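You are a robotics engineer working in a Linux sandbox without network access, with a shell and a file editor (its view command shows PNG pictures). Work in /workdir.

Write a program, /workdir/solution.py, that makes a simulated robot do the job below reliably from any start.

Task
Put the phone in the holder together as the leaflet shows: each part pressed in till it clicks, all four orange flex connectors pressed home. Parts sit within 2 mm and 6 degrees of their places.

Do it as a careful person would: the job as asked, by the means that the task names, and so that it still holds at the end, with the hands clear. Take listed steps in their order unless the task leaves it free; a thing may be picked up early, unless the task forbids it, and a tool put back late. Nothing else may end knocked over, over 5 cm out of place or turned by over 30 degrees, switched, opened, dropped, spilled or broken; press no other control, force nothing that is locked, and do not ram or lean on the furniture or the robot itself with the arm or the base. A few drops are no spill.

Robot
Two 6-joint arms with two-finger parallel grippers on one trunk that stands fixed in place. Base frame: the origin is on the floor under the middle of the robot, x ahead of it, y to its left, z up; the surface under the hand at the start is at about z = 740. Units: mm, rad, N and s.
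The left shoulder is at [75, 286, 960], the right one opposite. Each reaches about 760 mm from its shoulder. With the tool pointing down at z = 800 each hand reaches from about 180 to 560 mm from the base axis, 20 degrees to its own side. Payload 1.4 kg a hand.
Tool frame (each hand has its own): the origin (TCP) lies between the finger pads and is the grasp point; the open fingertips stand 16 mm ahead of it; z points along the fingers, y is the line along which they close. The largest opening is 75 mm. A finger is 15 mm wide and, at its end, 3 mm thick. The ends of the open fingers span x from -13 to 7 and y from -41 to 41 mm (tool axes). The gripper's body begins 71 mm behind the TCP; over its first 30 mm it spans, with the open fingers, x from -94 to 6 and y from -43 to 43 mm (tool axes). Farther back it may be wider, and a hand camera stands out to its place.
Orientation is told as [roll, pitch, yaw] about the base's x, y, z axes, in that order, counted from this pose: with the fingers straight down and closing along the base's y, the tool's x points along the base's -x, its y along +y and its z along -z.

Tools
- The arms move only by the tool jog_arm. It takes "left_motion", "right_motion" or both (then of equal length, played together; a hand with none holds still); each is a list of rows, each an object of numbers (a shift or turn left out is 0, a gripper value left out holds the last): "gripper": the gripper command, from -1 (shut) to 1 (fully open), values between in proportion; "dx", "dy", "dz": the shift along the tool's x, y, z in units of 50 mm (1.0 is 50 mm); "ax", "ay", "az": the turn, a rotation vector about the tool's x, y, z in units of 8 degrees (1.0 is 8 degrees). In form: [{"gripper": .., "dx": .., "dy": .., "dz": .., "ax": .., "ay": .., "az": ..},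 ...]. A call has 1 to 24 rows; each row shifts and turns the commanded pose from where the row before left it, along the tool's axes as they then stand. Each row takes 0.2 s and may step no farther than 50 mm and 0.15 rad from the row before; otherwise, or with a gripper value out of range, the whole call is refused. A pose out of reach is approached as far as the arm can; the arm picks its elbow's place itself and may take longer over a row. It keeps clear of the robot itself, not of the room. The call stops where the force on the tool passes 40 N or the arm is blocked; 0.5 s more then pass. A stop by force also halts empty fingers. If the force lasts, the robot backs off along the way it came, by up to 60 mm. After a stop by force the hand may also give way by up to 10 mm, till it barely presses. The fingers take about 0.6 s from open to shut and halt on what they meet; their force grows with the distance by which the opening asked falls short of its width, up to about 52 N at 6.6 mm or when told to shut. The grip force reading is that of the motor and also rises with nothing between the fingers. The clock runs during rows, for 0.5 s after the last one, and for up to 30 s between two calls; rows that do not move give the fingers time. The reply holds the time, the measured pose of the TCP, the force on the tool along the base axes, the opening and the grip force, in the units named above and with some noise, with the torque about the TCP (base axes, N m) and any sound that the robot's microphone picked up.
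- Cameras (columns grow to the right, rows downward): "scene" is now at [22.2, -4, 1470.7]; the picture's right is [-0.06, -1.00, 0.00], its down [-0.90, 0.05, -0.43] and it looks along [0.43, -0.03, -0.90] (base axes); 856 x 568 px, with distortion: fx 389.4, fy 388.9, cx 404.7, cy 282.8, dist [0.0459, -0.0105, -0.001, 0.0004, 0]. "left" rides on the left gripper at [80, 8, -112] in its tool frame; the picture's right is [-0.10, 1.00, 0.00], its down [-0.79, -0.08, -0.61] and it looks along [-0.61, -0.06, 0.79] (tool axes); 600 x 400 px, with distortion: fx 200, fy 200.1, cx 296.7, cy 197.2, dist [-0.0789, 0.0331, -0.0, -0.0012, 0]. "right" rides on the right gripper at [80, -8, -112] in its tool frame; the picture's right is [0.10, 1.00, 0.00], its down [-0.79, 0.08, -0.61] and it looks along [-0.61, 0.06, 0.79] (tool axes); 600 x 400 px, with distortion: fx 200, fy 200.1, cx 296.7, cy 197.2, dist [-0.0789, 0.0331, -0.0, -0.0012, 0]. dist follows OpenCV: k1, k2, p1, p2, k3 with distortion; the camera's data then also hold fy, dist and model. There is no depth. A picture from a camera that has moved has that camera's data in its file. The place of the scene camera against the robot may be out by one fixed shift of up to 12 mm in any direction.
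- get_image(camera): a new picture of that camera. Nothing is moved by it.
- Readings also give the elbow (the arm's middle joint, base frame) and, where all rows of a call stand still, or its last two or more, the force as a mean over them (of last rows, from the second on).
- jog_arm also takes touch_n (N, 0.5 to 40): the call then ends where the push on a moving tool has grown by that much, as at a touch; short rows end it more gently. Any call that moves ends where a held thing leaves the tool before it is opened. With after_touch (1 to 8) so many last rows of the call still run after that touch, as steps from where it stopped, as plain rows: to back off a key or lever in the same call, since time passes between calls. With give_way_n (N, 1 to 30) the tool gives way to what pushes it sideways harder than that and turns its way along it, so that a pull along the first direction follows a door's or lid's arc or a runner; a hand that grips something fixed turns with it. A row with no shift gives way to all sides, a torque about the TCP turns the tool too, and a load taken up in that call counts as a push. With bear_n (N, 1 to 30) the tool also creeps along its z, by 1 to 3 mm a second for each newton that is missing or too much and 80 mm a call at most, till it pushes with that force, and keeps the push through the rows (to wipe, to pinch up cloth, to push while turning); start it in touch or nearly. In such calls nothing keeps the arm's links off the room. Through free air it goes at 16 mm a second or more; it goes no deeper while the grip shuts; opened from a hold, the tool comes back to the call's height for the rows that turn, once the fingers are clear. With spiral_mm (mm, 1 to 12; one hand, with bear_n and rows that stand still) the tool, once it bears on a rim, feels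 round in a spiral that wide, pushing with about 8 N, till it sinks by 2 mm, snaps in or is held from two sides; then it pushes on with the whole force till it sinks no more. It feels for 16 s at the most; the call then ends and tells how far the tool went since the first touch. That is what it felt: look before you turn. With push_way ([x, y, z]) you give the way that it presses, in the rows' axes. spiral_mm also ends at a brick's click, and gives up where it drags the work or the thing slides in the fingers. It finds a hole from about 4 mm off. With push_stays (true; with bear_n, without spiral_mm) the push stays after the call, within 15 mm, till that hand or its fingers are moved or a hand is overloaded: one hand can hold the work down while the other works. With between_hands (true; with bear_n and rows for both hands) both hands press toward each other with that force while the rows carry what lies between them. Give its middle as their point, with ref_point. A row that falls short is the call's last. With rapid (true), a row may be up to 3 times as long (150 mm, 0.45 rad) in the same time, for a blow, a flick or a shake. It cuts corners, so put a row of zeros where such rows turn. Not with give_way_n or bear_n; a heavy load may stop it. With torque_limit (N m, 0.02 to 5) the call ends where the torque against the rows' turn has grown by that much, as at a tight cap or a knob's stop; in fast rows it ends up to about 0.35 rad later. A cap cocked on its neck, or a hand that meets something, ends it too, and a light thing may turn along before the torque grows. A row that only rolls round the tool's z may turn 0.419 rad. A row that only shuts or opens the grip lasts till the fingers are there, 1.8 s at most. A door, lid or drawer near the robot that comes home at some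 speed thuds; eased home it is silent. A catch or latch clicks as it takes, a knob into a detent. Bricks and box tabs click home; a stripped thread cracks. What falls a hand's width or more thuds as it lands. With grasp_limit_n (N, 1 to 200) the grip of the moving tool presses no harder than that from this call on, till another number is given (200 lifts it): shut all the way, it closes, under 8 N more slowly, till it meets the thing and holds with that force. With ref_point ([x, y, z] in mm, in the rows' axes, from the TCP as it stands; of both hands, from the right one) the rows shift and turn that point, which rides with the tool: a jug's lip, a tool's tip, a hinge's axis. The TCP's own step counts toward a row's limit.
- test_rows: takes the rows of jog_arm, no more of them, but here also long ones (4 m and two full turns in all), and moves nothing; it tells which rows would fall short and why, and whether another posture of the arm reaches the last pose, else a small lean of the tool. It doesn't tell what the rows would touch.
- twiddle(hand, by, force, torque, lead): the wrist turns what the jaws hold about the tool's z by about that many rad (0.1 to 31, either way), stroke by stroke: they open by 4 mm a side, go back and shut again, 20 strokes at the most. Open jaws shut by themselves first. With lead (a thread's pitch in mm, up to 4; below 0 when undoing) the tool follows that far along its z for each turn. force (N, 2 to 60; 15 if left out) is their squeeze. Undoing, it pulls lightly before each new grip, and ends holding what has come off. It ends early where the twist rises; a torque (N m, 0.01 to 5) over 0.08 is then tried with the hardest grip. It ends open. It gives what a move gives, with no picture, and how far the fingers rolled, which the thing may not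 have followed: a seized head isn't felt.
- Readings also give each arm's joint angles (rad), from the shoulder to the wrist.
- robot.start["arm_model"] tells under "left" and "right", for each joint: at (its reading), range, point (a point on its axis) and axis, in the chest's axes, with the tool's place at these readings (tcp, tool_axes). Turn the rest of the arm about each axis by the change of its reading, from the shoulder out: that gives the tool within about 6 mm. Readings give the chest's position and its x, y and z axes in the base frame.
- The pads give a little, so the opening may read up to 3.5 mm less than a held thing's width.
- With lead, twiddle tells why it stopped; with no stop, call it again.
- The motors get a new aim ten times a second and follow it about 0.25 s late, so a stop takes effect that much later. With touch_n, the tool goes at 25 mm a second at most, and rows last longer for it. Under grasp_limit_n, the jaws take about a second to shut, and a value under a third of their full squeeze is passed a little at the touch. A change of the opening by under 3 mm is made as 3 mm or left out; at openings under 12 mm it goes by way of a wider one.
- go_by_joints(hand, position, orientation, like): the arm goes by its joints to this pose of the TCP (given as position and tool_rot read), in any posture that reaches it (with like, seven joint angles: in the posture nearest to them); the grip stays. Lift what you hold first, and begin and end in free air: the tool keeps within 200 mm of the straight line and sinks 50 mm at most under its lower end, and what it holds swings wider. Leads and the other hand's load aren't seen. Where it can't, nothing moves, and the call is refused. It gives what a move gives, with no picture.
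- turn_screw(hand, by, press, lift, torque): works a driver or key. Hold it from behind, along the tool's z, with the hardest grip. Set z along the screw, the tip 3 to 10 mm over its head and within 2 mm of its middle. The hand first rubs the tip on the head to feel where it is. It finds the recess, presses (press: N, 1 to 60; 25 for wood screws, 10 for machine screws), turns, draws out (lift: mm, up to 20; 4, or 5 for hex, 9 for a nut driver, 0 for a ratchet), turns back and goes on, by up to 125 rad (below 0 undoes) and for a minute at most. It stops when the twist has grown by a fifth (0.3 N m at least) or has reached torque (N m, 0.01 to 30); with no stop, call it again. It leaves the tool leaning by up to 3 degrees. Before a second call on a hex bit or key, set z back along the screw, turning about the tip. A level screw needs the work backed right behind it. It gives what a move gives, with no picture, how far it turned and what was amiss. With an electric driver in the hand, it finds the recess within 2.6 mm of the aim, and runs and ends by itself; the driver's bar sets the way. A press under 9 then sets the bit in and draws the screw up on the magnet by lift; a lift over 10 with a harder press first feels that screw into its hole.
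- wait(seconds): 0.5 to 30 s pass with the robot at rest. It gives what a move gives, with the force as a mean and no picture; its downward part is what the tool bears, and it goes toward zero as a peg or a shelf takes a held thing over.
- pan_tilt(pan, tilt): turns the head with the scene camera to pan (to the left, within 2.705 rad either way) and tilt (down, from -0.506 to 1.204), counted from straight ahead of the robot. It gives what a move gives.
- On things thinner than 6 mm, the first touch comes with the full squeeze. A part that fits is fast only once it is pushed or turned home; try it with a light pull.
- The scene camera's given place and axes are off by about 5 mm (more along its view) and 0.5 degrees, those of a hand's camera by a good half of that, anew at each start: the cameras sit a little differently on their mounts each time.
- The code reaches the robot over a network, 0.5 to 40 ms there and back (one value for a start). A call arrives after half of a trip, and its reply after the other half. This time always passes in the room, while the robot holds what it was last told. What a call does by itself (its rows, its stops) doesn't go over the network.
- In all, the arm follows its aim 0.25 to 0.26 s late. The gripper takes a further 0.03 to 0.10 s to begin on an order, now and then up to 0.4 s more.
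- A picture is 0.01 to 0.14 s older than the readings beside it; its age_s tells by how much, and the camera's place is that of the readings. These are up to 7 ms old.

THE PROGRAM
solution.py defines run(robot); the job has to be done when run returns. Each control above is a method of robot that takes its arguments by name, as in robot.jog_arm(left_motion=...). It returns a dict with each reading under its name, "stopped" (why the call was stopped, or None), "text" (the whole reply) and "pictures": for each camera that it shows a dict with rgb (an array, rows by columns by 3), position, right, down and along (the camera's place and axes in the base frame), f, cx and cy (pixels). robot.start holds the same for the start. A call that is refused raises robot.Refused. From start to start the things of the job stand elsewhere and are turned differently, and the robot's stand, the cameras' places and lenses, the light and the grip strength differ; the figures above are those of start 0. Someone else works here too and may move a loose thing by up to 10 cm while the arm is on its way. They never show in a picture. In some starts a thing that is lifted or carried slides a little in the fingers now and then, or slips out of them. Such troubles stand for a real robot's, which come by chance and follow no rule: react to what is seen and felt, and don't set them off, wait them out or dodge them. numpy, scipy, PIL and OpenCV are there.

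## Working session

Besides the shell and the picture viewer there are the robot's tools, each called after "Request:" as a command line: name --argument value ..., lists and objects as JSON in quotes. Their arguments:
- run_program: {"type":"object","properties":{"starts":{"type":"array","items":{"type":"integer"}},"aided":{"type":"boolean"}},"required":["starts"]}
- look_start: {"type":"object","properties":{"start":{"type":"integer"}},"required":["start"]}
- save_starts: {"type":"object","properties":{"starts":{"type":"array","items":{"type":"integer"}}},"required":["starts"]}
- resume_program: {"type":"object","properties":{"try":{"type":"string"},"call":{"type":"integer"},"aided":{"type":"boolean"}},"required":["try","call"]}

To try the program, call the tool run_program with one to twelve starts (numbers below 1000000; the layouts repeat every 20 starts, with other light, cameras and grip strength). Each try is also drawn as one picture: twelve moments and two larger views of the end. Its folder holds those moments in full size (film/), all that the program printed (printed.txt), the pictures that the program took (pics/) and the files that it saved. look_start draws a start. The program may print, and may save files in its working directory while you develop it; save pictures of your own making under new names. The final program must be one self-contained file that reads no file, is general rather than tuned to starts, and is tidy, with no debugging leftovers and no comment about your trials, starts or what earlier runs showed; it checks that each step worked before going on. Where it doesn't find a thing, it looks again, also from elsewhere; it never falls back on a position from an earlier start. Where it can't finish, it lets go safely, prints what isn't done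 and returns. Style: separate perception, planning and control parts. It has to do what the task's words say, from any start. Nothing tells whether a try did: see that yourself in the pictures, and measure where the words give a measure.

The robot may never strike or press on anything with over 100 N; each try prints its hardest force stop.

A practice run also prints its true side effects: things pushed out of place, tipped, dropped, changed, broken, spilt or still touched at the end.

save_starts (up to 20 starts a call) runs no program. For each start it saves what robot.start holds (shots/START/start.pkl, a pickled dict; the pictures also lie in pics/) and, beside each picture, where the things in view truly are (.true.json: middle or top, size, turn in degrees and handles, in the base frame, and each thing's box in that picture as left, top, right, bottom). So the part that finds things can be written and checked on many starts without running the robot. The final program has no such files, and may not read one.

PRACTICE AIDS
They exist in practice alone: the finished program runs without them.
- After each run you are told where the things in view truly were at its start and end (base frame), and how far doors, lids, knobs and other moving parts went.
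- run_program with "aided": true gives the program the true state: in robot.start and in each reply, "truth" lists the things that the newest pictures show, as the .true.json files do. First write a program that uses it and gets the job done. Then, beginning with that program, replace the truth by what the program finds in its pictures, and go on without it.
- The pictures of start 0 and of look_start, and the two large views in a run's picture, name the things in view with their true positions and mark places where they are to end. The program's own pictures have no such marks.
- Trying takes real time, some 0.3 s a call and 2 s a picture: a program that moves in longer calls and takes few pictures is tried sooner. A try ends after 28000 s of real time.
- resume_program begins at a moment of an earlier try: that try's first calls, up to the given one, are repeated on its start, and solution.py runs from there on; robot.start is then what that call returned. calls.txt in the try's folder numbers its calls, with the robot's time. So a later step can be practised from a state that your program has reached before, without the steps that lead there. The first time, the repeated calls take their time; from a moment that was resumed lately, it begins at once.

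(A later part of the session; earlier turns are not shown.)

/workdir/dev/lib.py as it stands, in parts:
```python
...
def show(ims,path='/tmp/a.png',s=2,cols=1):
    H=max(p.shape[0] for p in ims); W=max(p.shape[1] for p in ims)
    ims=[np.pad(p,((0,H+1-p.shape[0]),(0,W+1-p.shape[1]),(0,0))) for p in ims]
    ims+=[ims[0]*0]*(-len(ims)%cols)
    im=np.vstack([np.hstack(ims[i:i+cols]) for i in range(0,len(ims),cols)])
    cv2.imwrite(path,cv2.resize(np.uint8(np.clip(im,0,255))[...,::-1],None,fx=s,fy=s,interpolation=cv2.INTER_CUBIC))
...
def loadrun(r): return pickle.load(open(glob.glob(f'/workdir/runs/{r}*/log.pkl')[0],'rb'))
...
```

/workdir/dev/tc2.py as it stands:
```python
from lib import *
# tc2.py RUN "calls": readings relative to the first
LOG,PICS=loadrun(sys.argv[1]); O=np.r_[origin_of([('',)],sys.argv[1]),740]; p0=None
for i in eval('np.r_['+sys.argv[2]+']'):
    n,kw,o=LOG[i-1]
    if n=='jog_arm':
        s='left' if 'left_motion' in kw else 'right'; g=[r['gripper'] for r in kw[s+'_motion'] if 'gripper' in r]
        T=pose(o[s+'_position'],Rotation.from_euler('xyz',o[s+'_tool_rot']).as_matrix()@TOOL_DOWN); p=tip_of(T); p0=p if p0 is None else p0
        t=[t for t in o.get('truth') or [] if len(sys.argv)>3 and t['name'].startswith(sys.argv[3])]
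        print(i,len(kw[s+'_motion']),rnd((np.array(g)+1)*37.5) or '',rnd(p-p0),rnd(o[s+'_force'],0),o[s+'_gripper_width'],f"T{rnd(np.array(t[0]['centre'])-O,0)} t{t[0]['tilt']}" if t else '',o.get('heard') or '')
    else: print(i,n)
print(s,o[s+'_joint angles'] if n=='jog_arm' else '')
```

```bash
cd /workdir && cat src/a_model.py src/a_place.py src/e_world.py
```

```text
# ---------------------------------------------------------------------------
# What the things look like (mm).  The workplace frame has its origin on the
# table under the middle of the phone; x points away from the robot, y left.
# ---------------------------------------------------------------------------

PALETTE = dict(
    sheet=(85, 130, 172), line=(103, 149, 191), mat=(83, 156, 147), post=(92, 171, 161), plate=(162, 163, 168),
    yellow=(230, 185, 65), navy=(68, 79, 102), dark=(57, 57, 59), floor=(183, 180, 180), pale=(162, 162, 182),
    grey=(73, 73, 76), lilac=(179, 141, 219), orange=(205, 115, 40), tan=(175, 155, 122), white=(218, 208, 206),
    steel=(162, 158, 154), metal=(205, 204, 202), black=(33, 34, 35), lens=(36, 36, 40), red=(199, 78, 72),
    blue=(72, 106, 178), pcb=(57, 97, 74), ivory=(240, 232, 200), olive=(175, 155, 100), gold=(205, 170, 87),
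    tin=(228, 227, 227), copper=(224, 140, 92), brass=(196, 167, 80), spot=(130, 118, 98), print=(150, 152, 155),
    faint=(82, 84, 88), label=(205, 206, 210), coal=(78, 80, 83), ash=(112, 115, 120), tape=(160, 128, 72),
    finger=(42, 44, 44), pad=(66, 70, 68))
SHINY = {"metal", "tin", "copper", "brass"}     # these look dull or bright with the angle of view
SIDE_SHADE = dict(plate=0.7, mat=0.55, dark=0.6, steel=0.5, navy=0.5)     # else 0.36


def block(colour, x, y, length, width, z0, z1, radius=0, wall=0):
    """A slab given by its middle and its size."""
    return colour, x - length / 2, x + length / 2, y - width / 2, y + width / 2, z0, z1, radius, wall


def disc(colour, x, y, diameter, z0, z1):
    return block(colour, x, y, diameter, diameter, z0, z1, diameter)


def corners(x, y):
    return [(x, y), (-x, y), (-x, -y), (x, -y)]


def shield(colour, length, width):
    return [block(colour, 0, 0, length, width, 0, 2)] + [
        block("spot", x, y, 1, 1, 2, 2) for x, y in corners(length / 2 - 2, width / 2 - 2)]


def board(colour, length, width, x, y):
    return [block(colour, 0, 0, length, width, 0, BOARD)] + [
        disc(shade, *corner, size, BOARD, BOARD)
        for corner in corners(x, y) for shade, size in (("ivory", 3.6), ("lens", 1.8))]


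def plate(length, width, radius):
    """Corners of a plate whose two corners on the +y side (radius < 0: -y side) are round."""
    size, angles = abs(radius), np.linspace(0, math.pi / 2, 5)
    arc = np.c_[length / 2 - size + size * np.cos(angles), width / 2 - size + size * np.sin(angles)]
    rim = np.r_[arc, arc[::-1] * (-1, 1), [(-length / 2, -width / 2), (length / 2, -width / 2)]]
    return rim * np.sign(radius)


def fence(x, y, length, width):
    return block("steel", x, y, length + 1.9, width + 1.9, BOARD, BOARD + 1.2, 0, 0.5)


def socket(x, y, length):
    return [block("gold", x, y, length, 2.8, BOARD, BOARD + 1.1),
            block("lens", x, y, length, 0.9, BOARD + 1.1, BOARD + 1.1)]


MAT, POST, FLOOR, BOARD = 3.0, 9.9, 16.9, 1.2
SHAPES = {
    "light sensor": [block("red", 0, 0, 9, 6, 0, 3), disc("lens", 2, 0, 2.2, 3, 3),
                     disc("lens", -2, 0, 2.2, 3, 3)],
    "selfie camera": [block("dark", 0, 0, 6, 6, 0, 2.6), disc("metal", 0, 0, 5.3, 2.6, 3.3),
                      disc("lens", 0, 0, 3, 3.3, 3.3)],
    "earpiece": [block("metal", 0, 0, 13, 6, 0, 3.1), block("grey", 0, 0, 9.2, 3.1, 3.1, 3.1)],
    "logic board": board("pcb", 58, 37, 26.4, 15.9) + [
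        fence(21.7, 7.05, 10, 16), fence(0.5, 6, 20, 18), fence(-20.3, 9.9, 12, 12),
        fence(-21.7, -8.45, 8, 8),
        block("gold", -20.3, 9.9, 9.6, 9.6, BOARD, BOARD), block("gold", -21.7, -8.45, 6.7, 6.7, BOARD, BOARD),
        block("dark", 21.5, 9.25, 6.7, 7.8, BOARD, 1.8), block("dark", 20.6, 2.1, 3.5, 3.3, BOARD, 1.8),
        block("dark", 0.5, 8.5, 13.7, 8.8, BOARD, 1.8), block("dark", -1.4, 0.45, 7.6, 3.5, BOARD, 1.8),
        *socket(22, -13.05, 7.6), *socket(4.6, -13.05, 15.6), *socket(-10.1, -13.05, 5.6)],
    "tin shield": shield("tin", 10, 16),
    "copper shield": shield("copper", 20, 18),
    "wide-angle camera": [block("blue", 0, 0, 8, 8, 0, 3.3), disc("dark", 0, 0, 6.4, 3.3, 4.1),
                          disc("lens", 0, 0, 4.4, 4.1, 4.1)],
    "main camera": [block("metal", 0, 0, 12, 12, 0, 3.6), disc("dark", 0, 0, 9.4, 3.6, 4.3),
                    disc("lens", 0, 0, 6, 4.3, 4.3)],
    "port board": board("blue", 26, 27, 10, 11) + [
        fence(0, 0.15, 15, 9), block("dark", 0, 1.5, 10.6, 4.5, BOARD, 1.6),
        block("dark", -1.5, -2.7, 5.7, 2, BOARD, 1.6), *socket(0, 9.1, 9.7),
        block("metal", 0, -10.05, 8.2, 6.6, BOARD, 3.6)],
    "brass shield": shield("brass", 15, 9),
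    "vibration motor": [disc("metal", 0, 0, 10, 0, 3), disc("grey", 0, 0, 7.2, 3, 3)],
    "earphone jack": [block("ivory", 0, 0, 6, 12, 0, 4)] + [
        block("olive", 0, y, 4.6, 1.1, 4, 4) for y in (-3.4, 0, 3.4)],
    "loudspeaker": [block("dark", 0, 0, 15, 23, 0, 3.6), block("metal", 0, 0, 10.2, 14.6, 3.6, 3.6),
                    block("grey", 0, 0, 5.8, 10, 3.6, 3.6)],
    "pouch battery": [block("dark", 0, 0, 58, 76, 0, 5), block("yellow", 0, 36, 55, 4, 5, 5),
                      block("print", 20, 16.75, 5, 31.5, 5, 5), block("faint", 10, 7.75, 3.5, 49.5, 5, 5),
                      block("print", -1.25, 9.25, 6.5, 46.5, 5, 5), block("faint", -18, 14.25, 15, 36.5, 5, 5),
                      block("label", -18.5, -22.75, 12, 22.5, 5, 5)],
    "speaker cover": [("coal", plate(74, 34, -10), 0, 1), block("ash", 8.5, 3.9, 30, 18.6, 1, 1),
                      block("tape", 31.8, 1.75, 3, 21.1, 1, 1), block("tape", -8.85, -13.3, 30.3, 3, 1, 1)],
    "camera cover": [("coal", plate(74, 52, 10).clip((x0, y0), (x1, y1)), 0, 1) for x0, x1, y0, y1 in (
        (-13, 37, -26, 26), (-37, -27, -26, 26), (-27, -13, 12, 26), (-27, -13, -26, -18.5))] + [
        block("ash", 9.3, -4.05, 30.2, 35.5, 1, 1), block("tape", 32.65, -2, 3.3, 38, 1, 1),
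        block("tape", -6.5, 21.8, 31, 3, 1, 1)]}

# The leaflet's order.  For each part: what it sits on, its seat there (x, y, z), and in how
# many turns about its upright axis it looks and fits the same.
STEPS = [
    ("light sensor", None, (-19, 75.75, FLOOR), 2), ("selfie camera", None, (0, 75.75, FLOOR), 4),
    ("earpiece", None, (20.1, 75.75, FLOOR), 2), ("logic board", None, (0, 51.4, FLOOR), 1),
    ("tin shield", "logic board", (21.7, 7.05, BOARD), 2), ("copper shield", "logic board", (0.5, 6, BOARD), 2),
    ("wide-angle camera", "logic board", (-21.7, -8.45, BOARD), 4),
    ("main camera", "logic board", (-20.3, 9.9, BOARD), 4), ("port board", None, (0, -65.9, FLOOR), 1),
    ("brass shield", "port board", (0, 0.15, BOARD), 2), ("vibration motor", None, (27.35, -58.3, FLOOR), 4),
    ("earphone jack", None, (21.57, -72.25, FLOOR), 2), ("loudspeaker", None, (-24.5, -64.6, FLOOR), 2),
    ("pouch battery", None, (0, -8.5, FLOOR), 1), ("speaker cover", None, (0, -65, 21), 1),
    ("camera cover", None, (0, 56.7, 21), 1)]

ROUND = {"vibration motor"}
FAINT = {"selfie camera"}       # its corners do not show against the dark frame

# Flex connectors: what they hang on, their hinge there (x, y, z, turn), width and open angle.
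CONNECTORS = [("display connector", None, (4.4, 30.7, 19.5, 0), 16, 2.09),
              ("fingerprint connector", None, (-10.1, 30.7, 19.5, 0), 6, 2.09),
              ("port connector", None, (-0.2, -48.8, 20.2, math.pi), 10, 2.09),
              ("battery connector", "pouch battery", (21.5, 38.5, 3, 0), 8, 1.66)]
FLAP_LENGTH, PLUG_AT = 10.6, 7.5

ORDER = [name for name, *_ in STEPS[:13] + CONNECTORS[:3] + STEPS[13:14] + CONNECTORS[3:] + STEPS[14:]]

# A finger from its tip up, in tool axes: x and z of its near and far edge, then how far its
# inner face and the outer side of its near and far edge stand off the opening.
FINGER = np.array([(6, 16.1, -4.5, 16, 0.1, 2.6, 2.6), (5.8, -9.6, -18.9, 1.8, 0.3, 7.7, 6),
                   (5.7, -27.4, -37.7, -20, 1.5, 15, 11), (5.3, -48.5, -60, -40, 2.8, 24.2, 16)])
SHUT_OVERLAP = 2.25

# The holder with the phone's frame in it, and the two mats.
HOLDER = [
    block("plate", 0, 0, 111, 203.2, MAT, 13.6),
    *(block("yellow", x, y, 7.4, 13.2, 13.6, 18.2) for x, y in corners(41.05, 58)),
    *(block("yellow", 0, y, 27.5, 7.3, 13.6, 18.2) for y in (86, -86)),
    block("navy", 0, 0, 73.5, 163.7, 13.6, 19.7, 9.45, 1.3),
    block("dark", 0, 0, 71.2, 161.4, FLOOR, FLOOR, 8.5),
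    *((colour, *extent, FLOOR, FLOOR) for colour, *extent in (
        ("floor", -30.1, 30.1, -50.8, 71), ("pale", -12.1, 11.9, 46.4, 66.2), ("grey", -27.3, -15.5, 55.4, 67.2),
        ("dark", 17.4, 27.1, -43.2, 24.9), ("dark", -27.2, -19.6, -43.2, 24.9),
        ("lilac", 15.4, 25.1, -14.2, -8.2), ("lilac", 15.4, 25.1, -40.3, -34.4), ("lilac", -27.3, -17.6, -14.2, -8.2),
        ("orange", [(12.3, 30.1), (-3.3, 30.1), (-3.3, -20.1), (4.7, -20.1), (12.3, -8)]),
        ("orange", [(4.7, -14.8), (-3.3, -14.8), (-4.8, -22.1), (-4.8, -47.4), (4.7, -47.4)]),
        ("orange", -13.1, -7.4, 12.2, 30.1), ("white", 0.9, 11.2, 3.7, 14))),
    *(block("steel", x, 11.4, 0.7, 117, FLOOR, 18.7) for x in (30.35, -30.35)),
    block("steel", 0, 70.9, 59.5, 0.4, FLOOR, 18.7), block("steel", 0, 31.05, 59.5, 2.5, FLOOR, 19.3),
    block("steel", 0, -49.15, 59.5, 2.6, FLOOR, 18.7), block("steel", 33.3, 5.3, 0.6, 112, FLOOR, 17.3),
    *(block("steel", *extent, FLOOR, 18.2, radius, 0.47) for *extent, radius in (
        (20, 75.75, 14.9, 8.7, 0), (0, 75.75, 8.4, 8.7, 0), (-19.05, 75.75, 11, 8.7, 0),
        (27.35, -58.3, 12, 12.4, 6), (21.5, -72.2, 8.6, 14, 0), (-24.55, -64.4, 17.1, 25.4, 0))),
    *(block("black", x, -66.5, 1.1, 28.1, FLOOR, 17.3) for x in (14, -14))]
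MATS = [block("mat", -20.2, y, 249.1, 199, 0, MAT) for y in (224.9, -224.9)]
GRID = ([block("line", 50 * k - 10.3, 0, 0.8, 900, 0, 0) for k in range(-4, 4)]
        + [block("line", -40, 50 * k - 10.3, 400, 0.8, 0, 0) for k in range(-8, 10)])
WORKPLACE = (-190, 115, -385, 385)

# The mats have a post for each part, 0.7 times its size: x, y and turn in degrees.
POSTS = {
    "light sensor": (-115, 275, 5), "selfie camera": (-115, 155, 8), "earpiece": (-115, 215, -6),
    "logic board": (45, 170, -4), "tin shield": (-62, 225, -7), "copper shield": (-62, 160, 6),
    "wide-angle camera": (-12, 225, -5), "main camera": (-62, 290, 9.5), "camera cover": (52, 280, 3),
    "port board": (-112, -163, 5), "brass shield": (-112, -230, -7), "vibration motor": (-112, -287, 0),
    "earphone jack": (-55, -240, 8), "loudspeaker": (-55, -167, -6), "pouch battery": (42, -183, 3),
    "speaker cover": (42, -287, -4)}

TABLE = 740.0                                   # the table's height in the robot's base frame
LEVER = np.array([1, 1, 1, 150, 150, 150])      # weighs a twist's turn against its shift
# ---------------------------------------------------------------------------
# Perception: the workplace as known so far
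# ---------------------------------------------------------------------------

USABLE_ROWS = 224
FLAT = np.eye(6)[[0, 1, 5]]


class Part:
    """A loose part.  Its pose is that of the middle of its underside, None while unknown."""

    def __init__(self, name, base, seat, turns):
        self.name, self.base, self.seat_on_base, self.turns = name, base, pose(seat), turns
        self.mesh, self.dull_mesh = Mesh(SHAPES[name]), Mesh(SHAPES[name], 0.5)
        self.round, self.faint = name in ROUND, name in FAINT
        high = self.mesh.quads.max((0, 1))
        self.size = high * (2, 2, 1)
        self.small = self.size[:2].max() < 24
        self.flank = SHAPES[name][0][-1 if len(SHAPES[name][0]) == 4 else 6]
        self.box = np.array([(x, y, z) for x, y in corners(*high[:2]) for z in (0, high[2])])
        x, y, turn = POSTS[name]
        self.post = flat_pose(x, y, POST, math.radians(turn))
        self.post_outline = apply(self.post, 0.7 * self.box[::2])[:, :2]
        grid = np.array(list(itertools.product(np.linspace(-1, 1, 21), repeat=2)))
        grid = grid[np.linalg.norm(grid, axis=1) < (1.01 if self.round else 2)]
        self.underside = np.c_[grid * high[:2], np.zeros(len(grid))]
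        self.pose, self.views, self.last_seen = None, [], None
        self.grips, self.misses, self.presses = [], [], []      # the tool's poses at each of these
        self.doubted = []                                       # where a close view did not show it
        self.surveyed = self.done = False

    @property
    def seat(self):
        return self.base.pose @ self.seat_on_base if self.base else self.seat_on_base

    def lose(self, near=None):
        """Forget where the part is; near tells where to look first."""
        self.pose, self.views, self.last_seen = None, [], None if near is None else near[:2]

    def settle_in(self):
        """Note that the part has clicked home."""
        at = self.pose if self.pose is not None and self.over_seat else self.seat
        self.pose, self.done = flat_pose(*at[:2, 3], self.seat[2, 3], yaw_of(at)), True

    def ruled_out(self, at):
        """Whether the fingers have tried there time and again, and found nothing."""
        return sum(np.linalg.norm((tip_of(failed) - at[:3, 3])[:2]) < 10 for failed in self.misses) >= 3

    @property
    def over_seat(self):
        return np.linalg.norm((self.pose - self.seat)[:3, 3]) < 4


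class Connector:
    """A flap that swings about the x axis of its hinge and lies along +y when home."""

    def __init__(self, name, base, hinge, width, angle):
        self.name, self.base, self.hinge_on_base, self.angle = name, base, flat_pose(*hinge), angle
        self.width, self.done = width, False
        self.mesh = Mesh([block("orange", 0, FLAP_LENGTH / 2, width, FLAP_LENGTH, 0.3, 0.6),
                          block("tan", 0, FLAP_LENGTH - 2.1, width, 4.2, 0.6, 0.8),
                          block("black", 0, PLUG_AT, width - 2, 1.4, -0.8, 0.3)])

    @property
    def hinge(self):
        return self.base.pose @ self.hinge_on_base if self.base else self.hinge_on_base

    def body(self, base_pose=np.eye(4)):
        return Body(self.mesh, base_pose @ self.hinge_on_base @ pose(axes=rotation((self.angle, 0, 0))))


class World:
    """The fixed things, the parts and the connectors."""

    def __init__(self):
        self.parts = {}
        for name, base, seat, turns in STEPS:
            self.parts[name] = Part(name, self.parts.get(base), seat, turns)
        posts = [("post", part.post_outline, MAT, POST) for part in self.parts.values()]
        self.fixed = Body(Mesh(HOLDER + MATS + GRID + posts), pose())
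        self.connectors = {name: Connector(name, self.parts.get(base), *rest) for name, base, *rest in CONNECTORS}

    def bodies_of(self, part, at, dull=False):
        flaps = [flap.body(at) for flap in self.connectors.values() if flap.base is part]
        return [Body(part.dull_mesh if dull else part.mesh, at)] + flaps

    def bodies(self, without=None):
        bodies = [self.fixed] + [flap.body() for flap in self.connectors.values() if flap.base is None]
        for part in self.parts.values():
            if part.pose is not None and part is not without:
                bodies += self.bodies_of(part, part.pose)
        return bodies


class Relief:
    """The height of everything known, on a grid over the workplace."""

    SCALE, CORNER, SIZE = 2.0, np.array([-260.0, -440.0]), (1760, 920)

    def __init__(self, bodies):
        quads = np.concatenate([apply(body.pose, body.mesh.quads[body.mesh.normals @ body.pose[2, :3] > 1e-6])
                                for body in bodies])
        tops, outlines = quads[:, :, 2].max(1), np.int32((quads[:, :, :2] - self.CORNER) * self.SCALE * 16)
        self.heights = {0: np.zeros(self.SIZE, np.float32)}
        for k in np.argsort(tops):
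            cv2.fillConvexPoly(self.heights[0], outlines[k], float(tops[k]), cv2.LINE_8, 4)

    def under(self, points, margin=0):
        """The greatest height within margin of each point."""
        if margin not in self.heights:
            size = 2 * round(margin * self.SCALE) + 1
            round_patch = cv2.getStructuringElement(cv2.MORPH_ELLIPSE, (size, size))
            self.heights[margin] = cv2.dilate(self.heights[0], round_patch)
        cells = np.rint((points[..., :2] - self.CORNER) * self.SCALE).astype(int)
        return self.heights[margin][cells[..., 1].clip(0, self.SIZE[0] - 1), cells[..., 0].clip(0, self.SIZE[1] - 1)]

    def rise_needed(self, points, margin=1.0):
        """How far the points must go up to be clear of everything."""
        return float((self.under(points, margin) - points[:, 2]).max())


def snapshot(arm):
    """A view from the hand's camera, at the pose that the arm's calibration expects."""
    picture = arm.robot.get_image(camera=arm.side)["pictures"][arm.side]
    arm.read_pose = camera_of(picture) @ inverse(arm.given_mount)
    arm.joints = arm.kinematics.solve(arm.read_pose, arm.joints)[0]
    opening = arm.opening or -SHUT_OVERLAP
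    return View(*straighten(picture, USABLE_ROWS, arm.blur), arm.tool @ arm.mount,
                finger_faces(opening, arm.mount), opening)


def locate_camera(arm, world, view, held=()):
    """Find the true pose of a view's camera, and teach it to the arm.

    held lists point sets, in tool axes, of what rides with the hand.
    """
    fingers = view.fingers
    view.fingers = fingers + [("finger", apply(inverse(arm.mount), points)) for points in held]
    expected, doubt, slope = arm.calibration.expect(arm.joints, arm.mount)
    view.camera = expected
    rough = np.sqrt(np.diag(doubt)[:3].max()) > 4
    information = track(view, world.bodies(), 4 * doubt, (8, 4, 2, 1) if rough else (4, 2, 1))
    noise = 2 * np.linalg.inv(information + np.diag(LEVER ** 2) * 1e-4) + np.diag((0.03 / LEVER) ** 2)
    view.fingers = fingers
    arm.calibration.learn(slope, twist_between(expected, view.camera), noise)


def fit_mount(arm, views, bodies):
    """Find how the camera sits on the hand, and its blur, from the fingers in these views."""
    window = (176, 152, 424, 212)
    for soften, rounds in ((3.0, 4), (1.2, 3), (0.0, 5)):
        def residuals(twist):
            for view in views:
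                view.fingers = finger_faces(view.opening, nudged(arm.given_mount, twist))
                drawn = view.drawn(window, bodies, soften=soften)[0]
                yield view.seen(window, soften), drawn, crop(view.valid, window), 5 + 2 * soften
        twist = fit(lambda twist: list(residuals(twist)), twist_between(arm.given_mount, arm.mount),
                    (0.4 + soften / 3) / LEVER, np.r_[[2.5] * 3, [0.004] * 3], rounds, np.zeros(6))[0]
        remount(arm, nudged(arm.given_mount, twist))

    def misfit(blur):
        for view in views:
            view.lens.blur = blur
        return sum((compare(*pair)[0] ** 2).sum() for pair in residuals(twist))
    arm.blur = min(np.arange(0.4, 2.0, 0.1), key=misfit)


def remount(arm, mount):
    """Take a better pose of the camera on the hand, keeping what was learnt of the camera."""
    arm.calibration.state[30:] += arm.mount[:3, 3] - mount[:3, 3]
    arm.mount = mount


def fit_part(world, part, start, views, basis=FLAT, spread=(2, 2, 0.1), softenings=(1.5, 0.0)):
    """A part's pose fitted to views, from start on, along the twists in basis (its own axes)."""
    others = world.bodies(part)
    if part.round or part.faint and start[2, 3] > FLOOR - 1:
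        basis, spread = basis[basis[:, 5] == 0], np.array(spread)[basis[:, 5] == 0]
    reach = np.linalg.norm(part.size) / 2
    steps = 0.3 / (np.linalg.norm(basis[:, :3], axis=1) + reach * np.linalg.norm(basis[:, 3:], axis=1))
    values = np.zeros(len(basis))

    def posed(values):
        return start @ nudged(pose(), values @ basis)

    for soften in softenings:
        frames = []
        for view in views:
            window = view.window(apply(posed(values), part.box), 6 + 2 * soften)
            if window:
                frames.append((view, window, view.seen(window, soften)))

        def residuals(values):
            return [(seen, view.drawn(window, others, world.bodies_of(part, posed(values)), soften)[0],
                     crop(view.valid, window), 4 + 2 * soften) for view, window, seen in frames]
        values = fit(residuals, values, steps * (1 + soften), spread, 5, np.zeros(len(basis)))[0]
    return posed(values)
```

```bash
cd /workdir/dev && python tc2.py 035_start358 528:570 "camera cover"; cat > /tmp/v.py <<'E'
from lib import *
LOG,PICS=loadrun('035_start358')
ims=[PICS[i]['pic']['rgb'][40:230,150:450] for i in (78,79,80,81,84,88)]
show(ims,s=2,cols=2)
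E
cp /tmp/v.py v.py; python v.py
```

```text
528 1 [0] [0, 0, 0] [-2, 1, 2] 51.0 T[56, 274, 10] t0 
529 19  [-59.4, -225.6, 23.6] [-8, 6, 1] 51.0 T[-1, 56, 32] t0 
530 8  [-60.4, -225.2, 23.2] [-8, 7, 2] 51.0 T[-1, 57, 31] t0 
531 get_image
532 6  [-58.7, -226.2, 16.3] [-10, 7, 0] 51.0 T[1, 56, 24] t0 
533 8  [-60.4, -224.6, 15] [9, -6, 2] 51.0 T[-1, 58, 22] t0 
534 8  [-59, -225.3, 17.2] [-1, 2, 1] 50.7 T[0, 57, 25] t0 
535 8  [-59, -225.3, 17.5] [-9, 8, -1] 50.7 T[0, 57, 25] t0 
536 8  [-58.1, -224.3, 19.2] [8, -4, 6] 50.7 T[1, 58, 27] t0 
537 8  [-57.8, -226.7, 17.3] [8, -5, 6] 50.7 T[2, 56, 25] t1 
538 8  [-59.5, -226.3, 16.6] [9, -4, 5] 50.7 T[0, 57, 24] t1 
539 1 [56] [-59.8, -224.3, 16.4] [3, 2, 6] 55.6 T[0, 57, 25] t1 
540 8  [-61, -224.2, 23.7] [11, -6, -3] 55.9 T[-3, 56, 32] t6 
541 get_image
542 1 [0] [-59.6, -224.9, 25.3] [10, -7, 1] 50.4 T[-1, 58, 35] t9 
543 15  [-55.6, -230, 36.2] [-9, 7, 0] 50.4 T[2, 51, 49] t11 
544 get_image
545 6  [-63.8, -223, 17.6] [-10, 6, 1] 50.4 T[-6, 56, 32] t11 
546 8  [-59.1, -223.4, 18.2] [-10, 7, 2] 50.4 T[-1, 57, 32] t9 
547 8  [-58.1, -225.3, 16] [9, -4, 3] 50.4 T[0, 55, 29] t8 
548 8  [-60.4, -224.7, 15.3] [9, -5, 4] 50.4 T[-3, 56, 28] t9 
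549 1  [-60.6, -224.8, 15] [10, -5, 5] 50.4 T[-3, 56, 28] t9 
550 1  [-59.6, -223.1, 13.5] [-8, 5, 9] 50.4 T[-3, 56, 28] t9 
551 1  [-59.2, -222.2, 11.8] [-7, 3, 14] 50.4 T[-3, 56, 28] t9 
552 1  [-59.5, -222.3, 10.4] [-5, 3, 21] 50.4 T[-3, 56, 28] t9 
553 1  [-59.8, -222, 9.2] [-3, 2, 25] 50.4 T[-3, 56, 28] t9 
554 1  [-61.1, -220.8, 7.3] [-1, 1, 27] 50.4 T[-3, 56, 28] t8 
555 1  [-61.3, -220.7, 6.1] [-4, 3, 29] 50.4 T[-3, 56, 28] t8 
556 12  [-61.5, -222, 8.1] [0, 0, 25] 50.4 T[-3, 56, 28] t8 
557 8  [-61.7, -223.4, 22.7] [11, -6, -2] 50.7 T[-5, 57, 35] t9 
558 1 [40] [-61.2, -223.6, 22.7] [10, -6, -1] 50.7 T[-4, 57, 35] t9 
559 get_image
560 1 [0] [-61.3, -223.7, 22.9] [10, -5, -2] 50.7 T[-4, 57, 35] t9 
561 14  [-53.2, -225, 39.4] [-5, 3, 2] 50.7 T[5, 56, 47] t21 
562 get_image
563 6  [-52.8, -223.3, 26] [1, 0, 4] 50.7 T[6, 59, 35] t21 
564 8  [-52.9, -222.8, 23.9] [-6, 6, 3] 50.4 T[6, 60, 33] t17 
565 2  [-52.4, -222.5, 21.1] [1, 1, 5] 50.7 T[7, 60, 31] t14 
566 1  [-52.2, -222.4, 20.5] [0, 2, 6] 50.4 T[7, 60, 31] t13 
567 1  [-52.1, -222.4, 19.3] [0, 2, 6] 50.7 T[7, 60, 30] t12 
568 1  [-51.9, -222.3, 18.4] [0, 1, 8] 50.4 T[7, 60, 30] t12 
569 1  [-52.3, -221.6, 18.1] [3, -3, 11] 50.4 T[7, 60, 29] t11 
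left [0.635, 0.986, 0.0, 1.147, 0.7, 1.766, 0.648]
```

View /tmp/a.png

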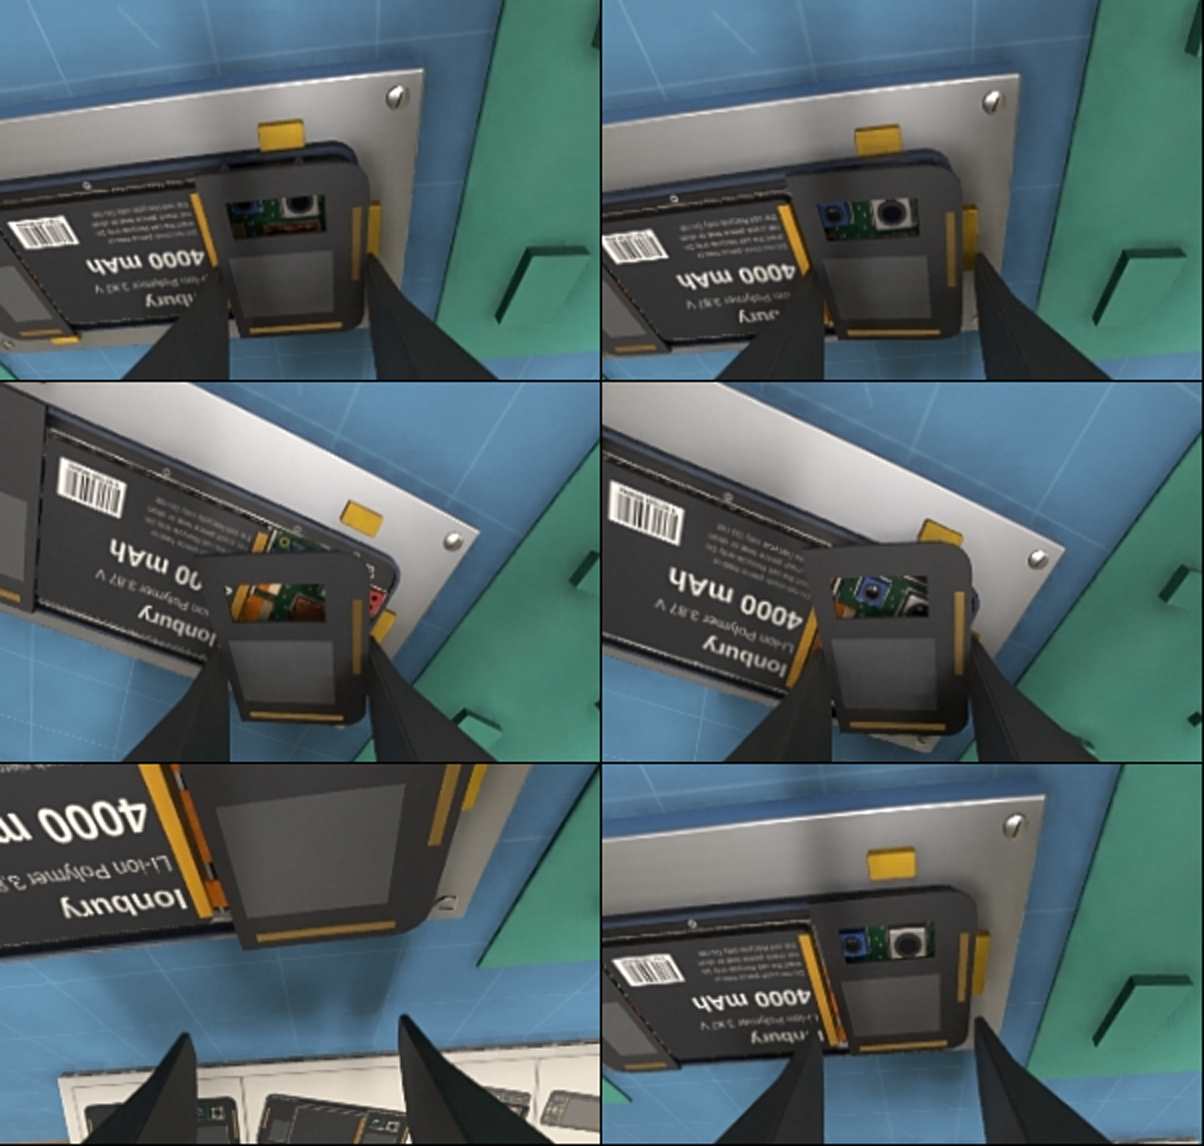

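```bash
cd /workdir/dev && python tc2.py 035_start358 528,570:667 "camera cover" | awk 'NR==1 || (NR>8 && NR<52) || NR>70' | cut -c1-100; python - <<'E'
from lib import *
LOG,PICS=loadrun('035_start358')
last=None
for i,(n,kw,o) in enumerate(LOG[500:],501):
    for t in o.get('truth') or []:
        if t['name'] in('pouch battery',):
            s=(t['centre'],t['tilt'])
            if s!=last: print(i,s); last=s
E
```

```text
528 1 [0] [0, 0, 0] [-2, 1, 2] 51.0 T[56, 274, 10] t0 
577 1  [-56.6, -222.9, 15.6] [7, 0, 15] 50.4 T[6, 60, 28] t9 
578 1  [-56.9, -223.2, 15.6] [4, 2, 13] 50.4 T[6, 60, 28] t9 
579 1  [-57.3, -223.4, 15.8] [7, -1, 13] 50.4 T[6, 60, 28] t9 
580 1  [-57.5, -223.9, 15.7] [6, 2, 12] 50.4 T[6, 60, 28] t9 
581 1  [-58, -223.5, 15.4] [4, 2, 11] 50.4 T[5, 60, 28] t8 
582 1  [-59.6, -223.9, 15.6] [9, 1, 11] 50.4 T[4, 60, 28] t8 
583 1  [-61, -224.3, 15.2] [9, 1, 11] 50.4 T[3, 59, 28] t8 
584 1  [-57.7, -222, 15.7] [-2, 0, 12] 50.4 T[2, 59, 28] t8 
585 2  [-56.3, -219.7, 19.6] [6, -6, -2] 50.4 T[0, 60, 28] t8 
586 6  [-50.5, -223.6, 35.1] [0, 2, 2] 50.4 T[8, 58, 45] t11 
587 1 [40] [-50.7, -223.9, 34.6] [-3, 2, 2] 50.4 T[8, 58, 45] t11 
588 get_image
589 12 [75] [17, -237.3, 38] [0, 0, 3] 74.6 T[8, 59, 24] t2 
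590 get_image
591 13 [61] [-53.4, -225.3, 30.6] [-6, 5, 2] 60.8 T[8, 59, 24] t2 
592 get_image
593 6 [61] [-51.4, -222.2, 30] [4, -2, 1] 60.8 T[8, 59, 24] t2 
594 get_image
595 6 [61] [-47.5, -223.6, 22.4] [-1, 0, 2] 60.8 T[8, 59, 24] t2 
596 8 [61] [-50, -221.7, 20.3] [5, -3, 8] 60.6 T[8, 59, 24] t2 
597 8 [61] [-48.2, -223.3, 21] [-4, 4, 4] 60.8 T[8, 59, 24] t2 
598 2  [-48.6, -223.4, 20.2] [1, -1, 8] 60.8 T[8, 59, 24] t2 
599 1 [0] [-47.8, -226.9, 19.9] [-3, 3, 8] 51.0 T[13, 54, 25] t3 
600 8  [-57.9, -223.8, 24.2] [-5, 6, 0] 51.0 T[3, 59, 28] t2 
601 get_image
602 6  [-58.7, -225, 21.2] [5, -3, 2] 51.0 T[2, 58, 25] t2 
603 1 [56] [-59.3, -223.2, 19.4] [6, -4, 0] 55.9 T[2, 58, 24] t2 
604 8  [-55.2, -227.5, 36.6] [0, 1, 2] 55.9 T[2, 58, 24] t2 
605 get_image
606 1 [0] [-56.1, -226.5, 35.1] [-1, 0, 1] 0.0 T[2, 58, 24] t2 
607 8  [-56.1, -222, 19] [4, -3, 3] 0.0 T[2, 58, 24] t2 
608 8  [-56.6, -223.8, 19.5] [-2, 3, 2] 0.0 T[2, 58, 24] t2 
609 8  [-54.1, -225, 20.8] [-10, 7, 1] 0.0 T[2, 58, 24] t2 
610 2  [-54, -224.8, 18.4] [5, -4, 5] 0.0 T[2, 58, 24] t2 
611 1  [-53.4, -223.1, 17.4] [6, -4, 10] 0.0 T[2, 58, 24] t2 
612 1  [-53.6, -222, 16] [-3, 2, 12] 0.0 T[2, 58, 24] t2 
613 1  [-53.5, -221.1, 14.6] [-1, 0, 21] 0.0 T[2, 58, 24] t2 
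614 1  [-55.2, -219.9, 12.5] [0, -3, 23] 0.0 T[2, 58, 24] t2 
615 1  [-55.6, -219.8, 11.7] [1, -2, 27] 0.0 T[2, 58, 24] t2 
616 1  [-55.9, -219.2, 11.2] [0, -2, 29] 0.0 T[2, 58, 24] t2 
617 12  [-56, -220.3, 12.5] [2, -2, 23] 0.0 T[2, 58, 24] t2 
618 8  [-57.1, -222.8, 28.3] [8, -6, 0] 0.0 T[2, 58, 24] t2 
619 1 [40] [-53, -225.2, 32.3] [-8, 7, 1] 40.0 T[2, 58, 24] t2 
639 1  [-59.4, -227.8, 20.4] [0, 2, 10] 0.0 T[1, 58, 24] t2 
640 2  [-58.6, -226.8, 26.8] [7, -5, -2] 0.0 T[1, 58, 24] t2 
641 6  [-56.4, -226.9, 32.3] [3, -2, 1] 0.0 T[1, 58, 24] t2 
642 1 [40] [-56.4, -227, 32.2] [2, 0, 2] 40.0 T[1, 58, 24] t2 
643 get_image
644 15 [61] [-56, -223.4, 31] [4, -2, 2] 61.1 T[1, 58, 24] t2 
645 get_image
646 6 [61] [-57.5, -223.2, 17.9] [9, -5, 3] 60.8 T[1, 58, 24] t2 
647 1  [-57.4, -223.2, 17.2] [0, 2, 3] 60.8 T[1, 58, 24] t2 
648 1 [0] [-55.7, -225.2, 17.7] [8, -5, 6] 51.0 T[1, 56, 24] t4 
649 8  [-59.2, -225.4, 25.1] [-4, 3, 1] 51.0 T[-2, 57, 32] t3 
650 get_image
651 6  [-56.8, -225.9, 19] [-1, 2, 2] 51.0 T[1, 56, 26] t3 
652 8  [-57, -225.2, 17.7] [-8, 6, 1] 51.0 T[1, 57, 25] t3 
653 8  [-57.6, -226.2, 17.3] [-10, 8, 1] 51.0 T[0, 56, 25] t3 
654 1 [56] [-57.4, -225.5, 17.7] [7, -5, 5] 55.9 T[0, 56, 24] t2 
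655 8  [-58.8, -225.3, 27.9] [-2, 4, -2] 55.9 T[0, 56, 25] t4 
656 get_image
657 1 [0] [-58.5, -225.6, 27.5] [6, -4, -1] 0.0 T[0, 56, 25] t4 
658 15  [-59.4, -227.9, 38.2] [-4, 2, 2] 0.0 T[0, 56, 25] t4 
659 get_image
660 6  [-59.8, -228.9, 23.2] [2, -1, 2] 0.0 T[0, 56, 24] t4 
661 2  [-59.5, -228.8, 21.9] [0, 1, 3] 0.0 T[0, 56, 24] t2 
662 1  [-60.4, -228.2, 20.2] [6, -4, 9] 0.0 T[0, 56, 23] t2 
663 1  [-61.7, -226.6, 17.9] [3, -2, 15] 0.0 T[0, 56, 23] t2 
664 1  [-63.6, -225.5, 14.5] [1, -1, 20] 0.0 T[0, 56, 22] t2 snap
665 8  [-59.6, -230.2, 34] [3, -2, 2] 0.0 T[0, 56, 23] t4 
666 2  [-59.6, -229, 35.7] [0, 0, -3] 0.0 T[0, 56, 23] t4 
left [0.644, 0.918, 0.0, 1.208, 0.644, 1.632, 0.18]
501 ([476.0, -59.0, 759.0], 0)
534 ([477.0, -59.0, 762.0], 2)
535 ([478.0, -59.0, 762.0], 2)
536 ([479.0, -57.0, 764.0], 1)
537 ([479.0, -60.0, 762.0], 4)
538 ([477.0, -59.0, 762.0], 2)
540 ([476.0, -59.0, 765.0], 3)
542 ([480.0, -59.0, 762.0], 4)
545 ([480.0, -58.0, 762.0], 4)
546 ([481.0, -59.0, 762.0], 4)
576 ([480.0, -59.0, 762.0], 4)
636 ([479.0, -59.0, 762.0], 4)
651 ([478.0, -59.0, 762.0], 4)
652 ([478.0, -58.0, 762.0], 4)
653 ([478.0, -58.0, 762.0], 3)
654 ([478.0, -59.0, 762.0], 2)
655 ([478.0, -59.0, 762.0], 4)
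661 ([478.0, -59.0, 762.0], 2)
665 ([477.0, -59.0, 762.0], 4)
```

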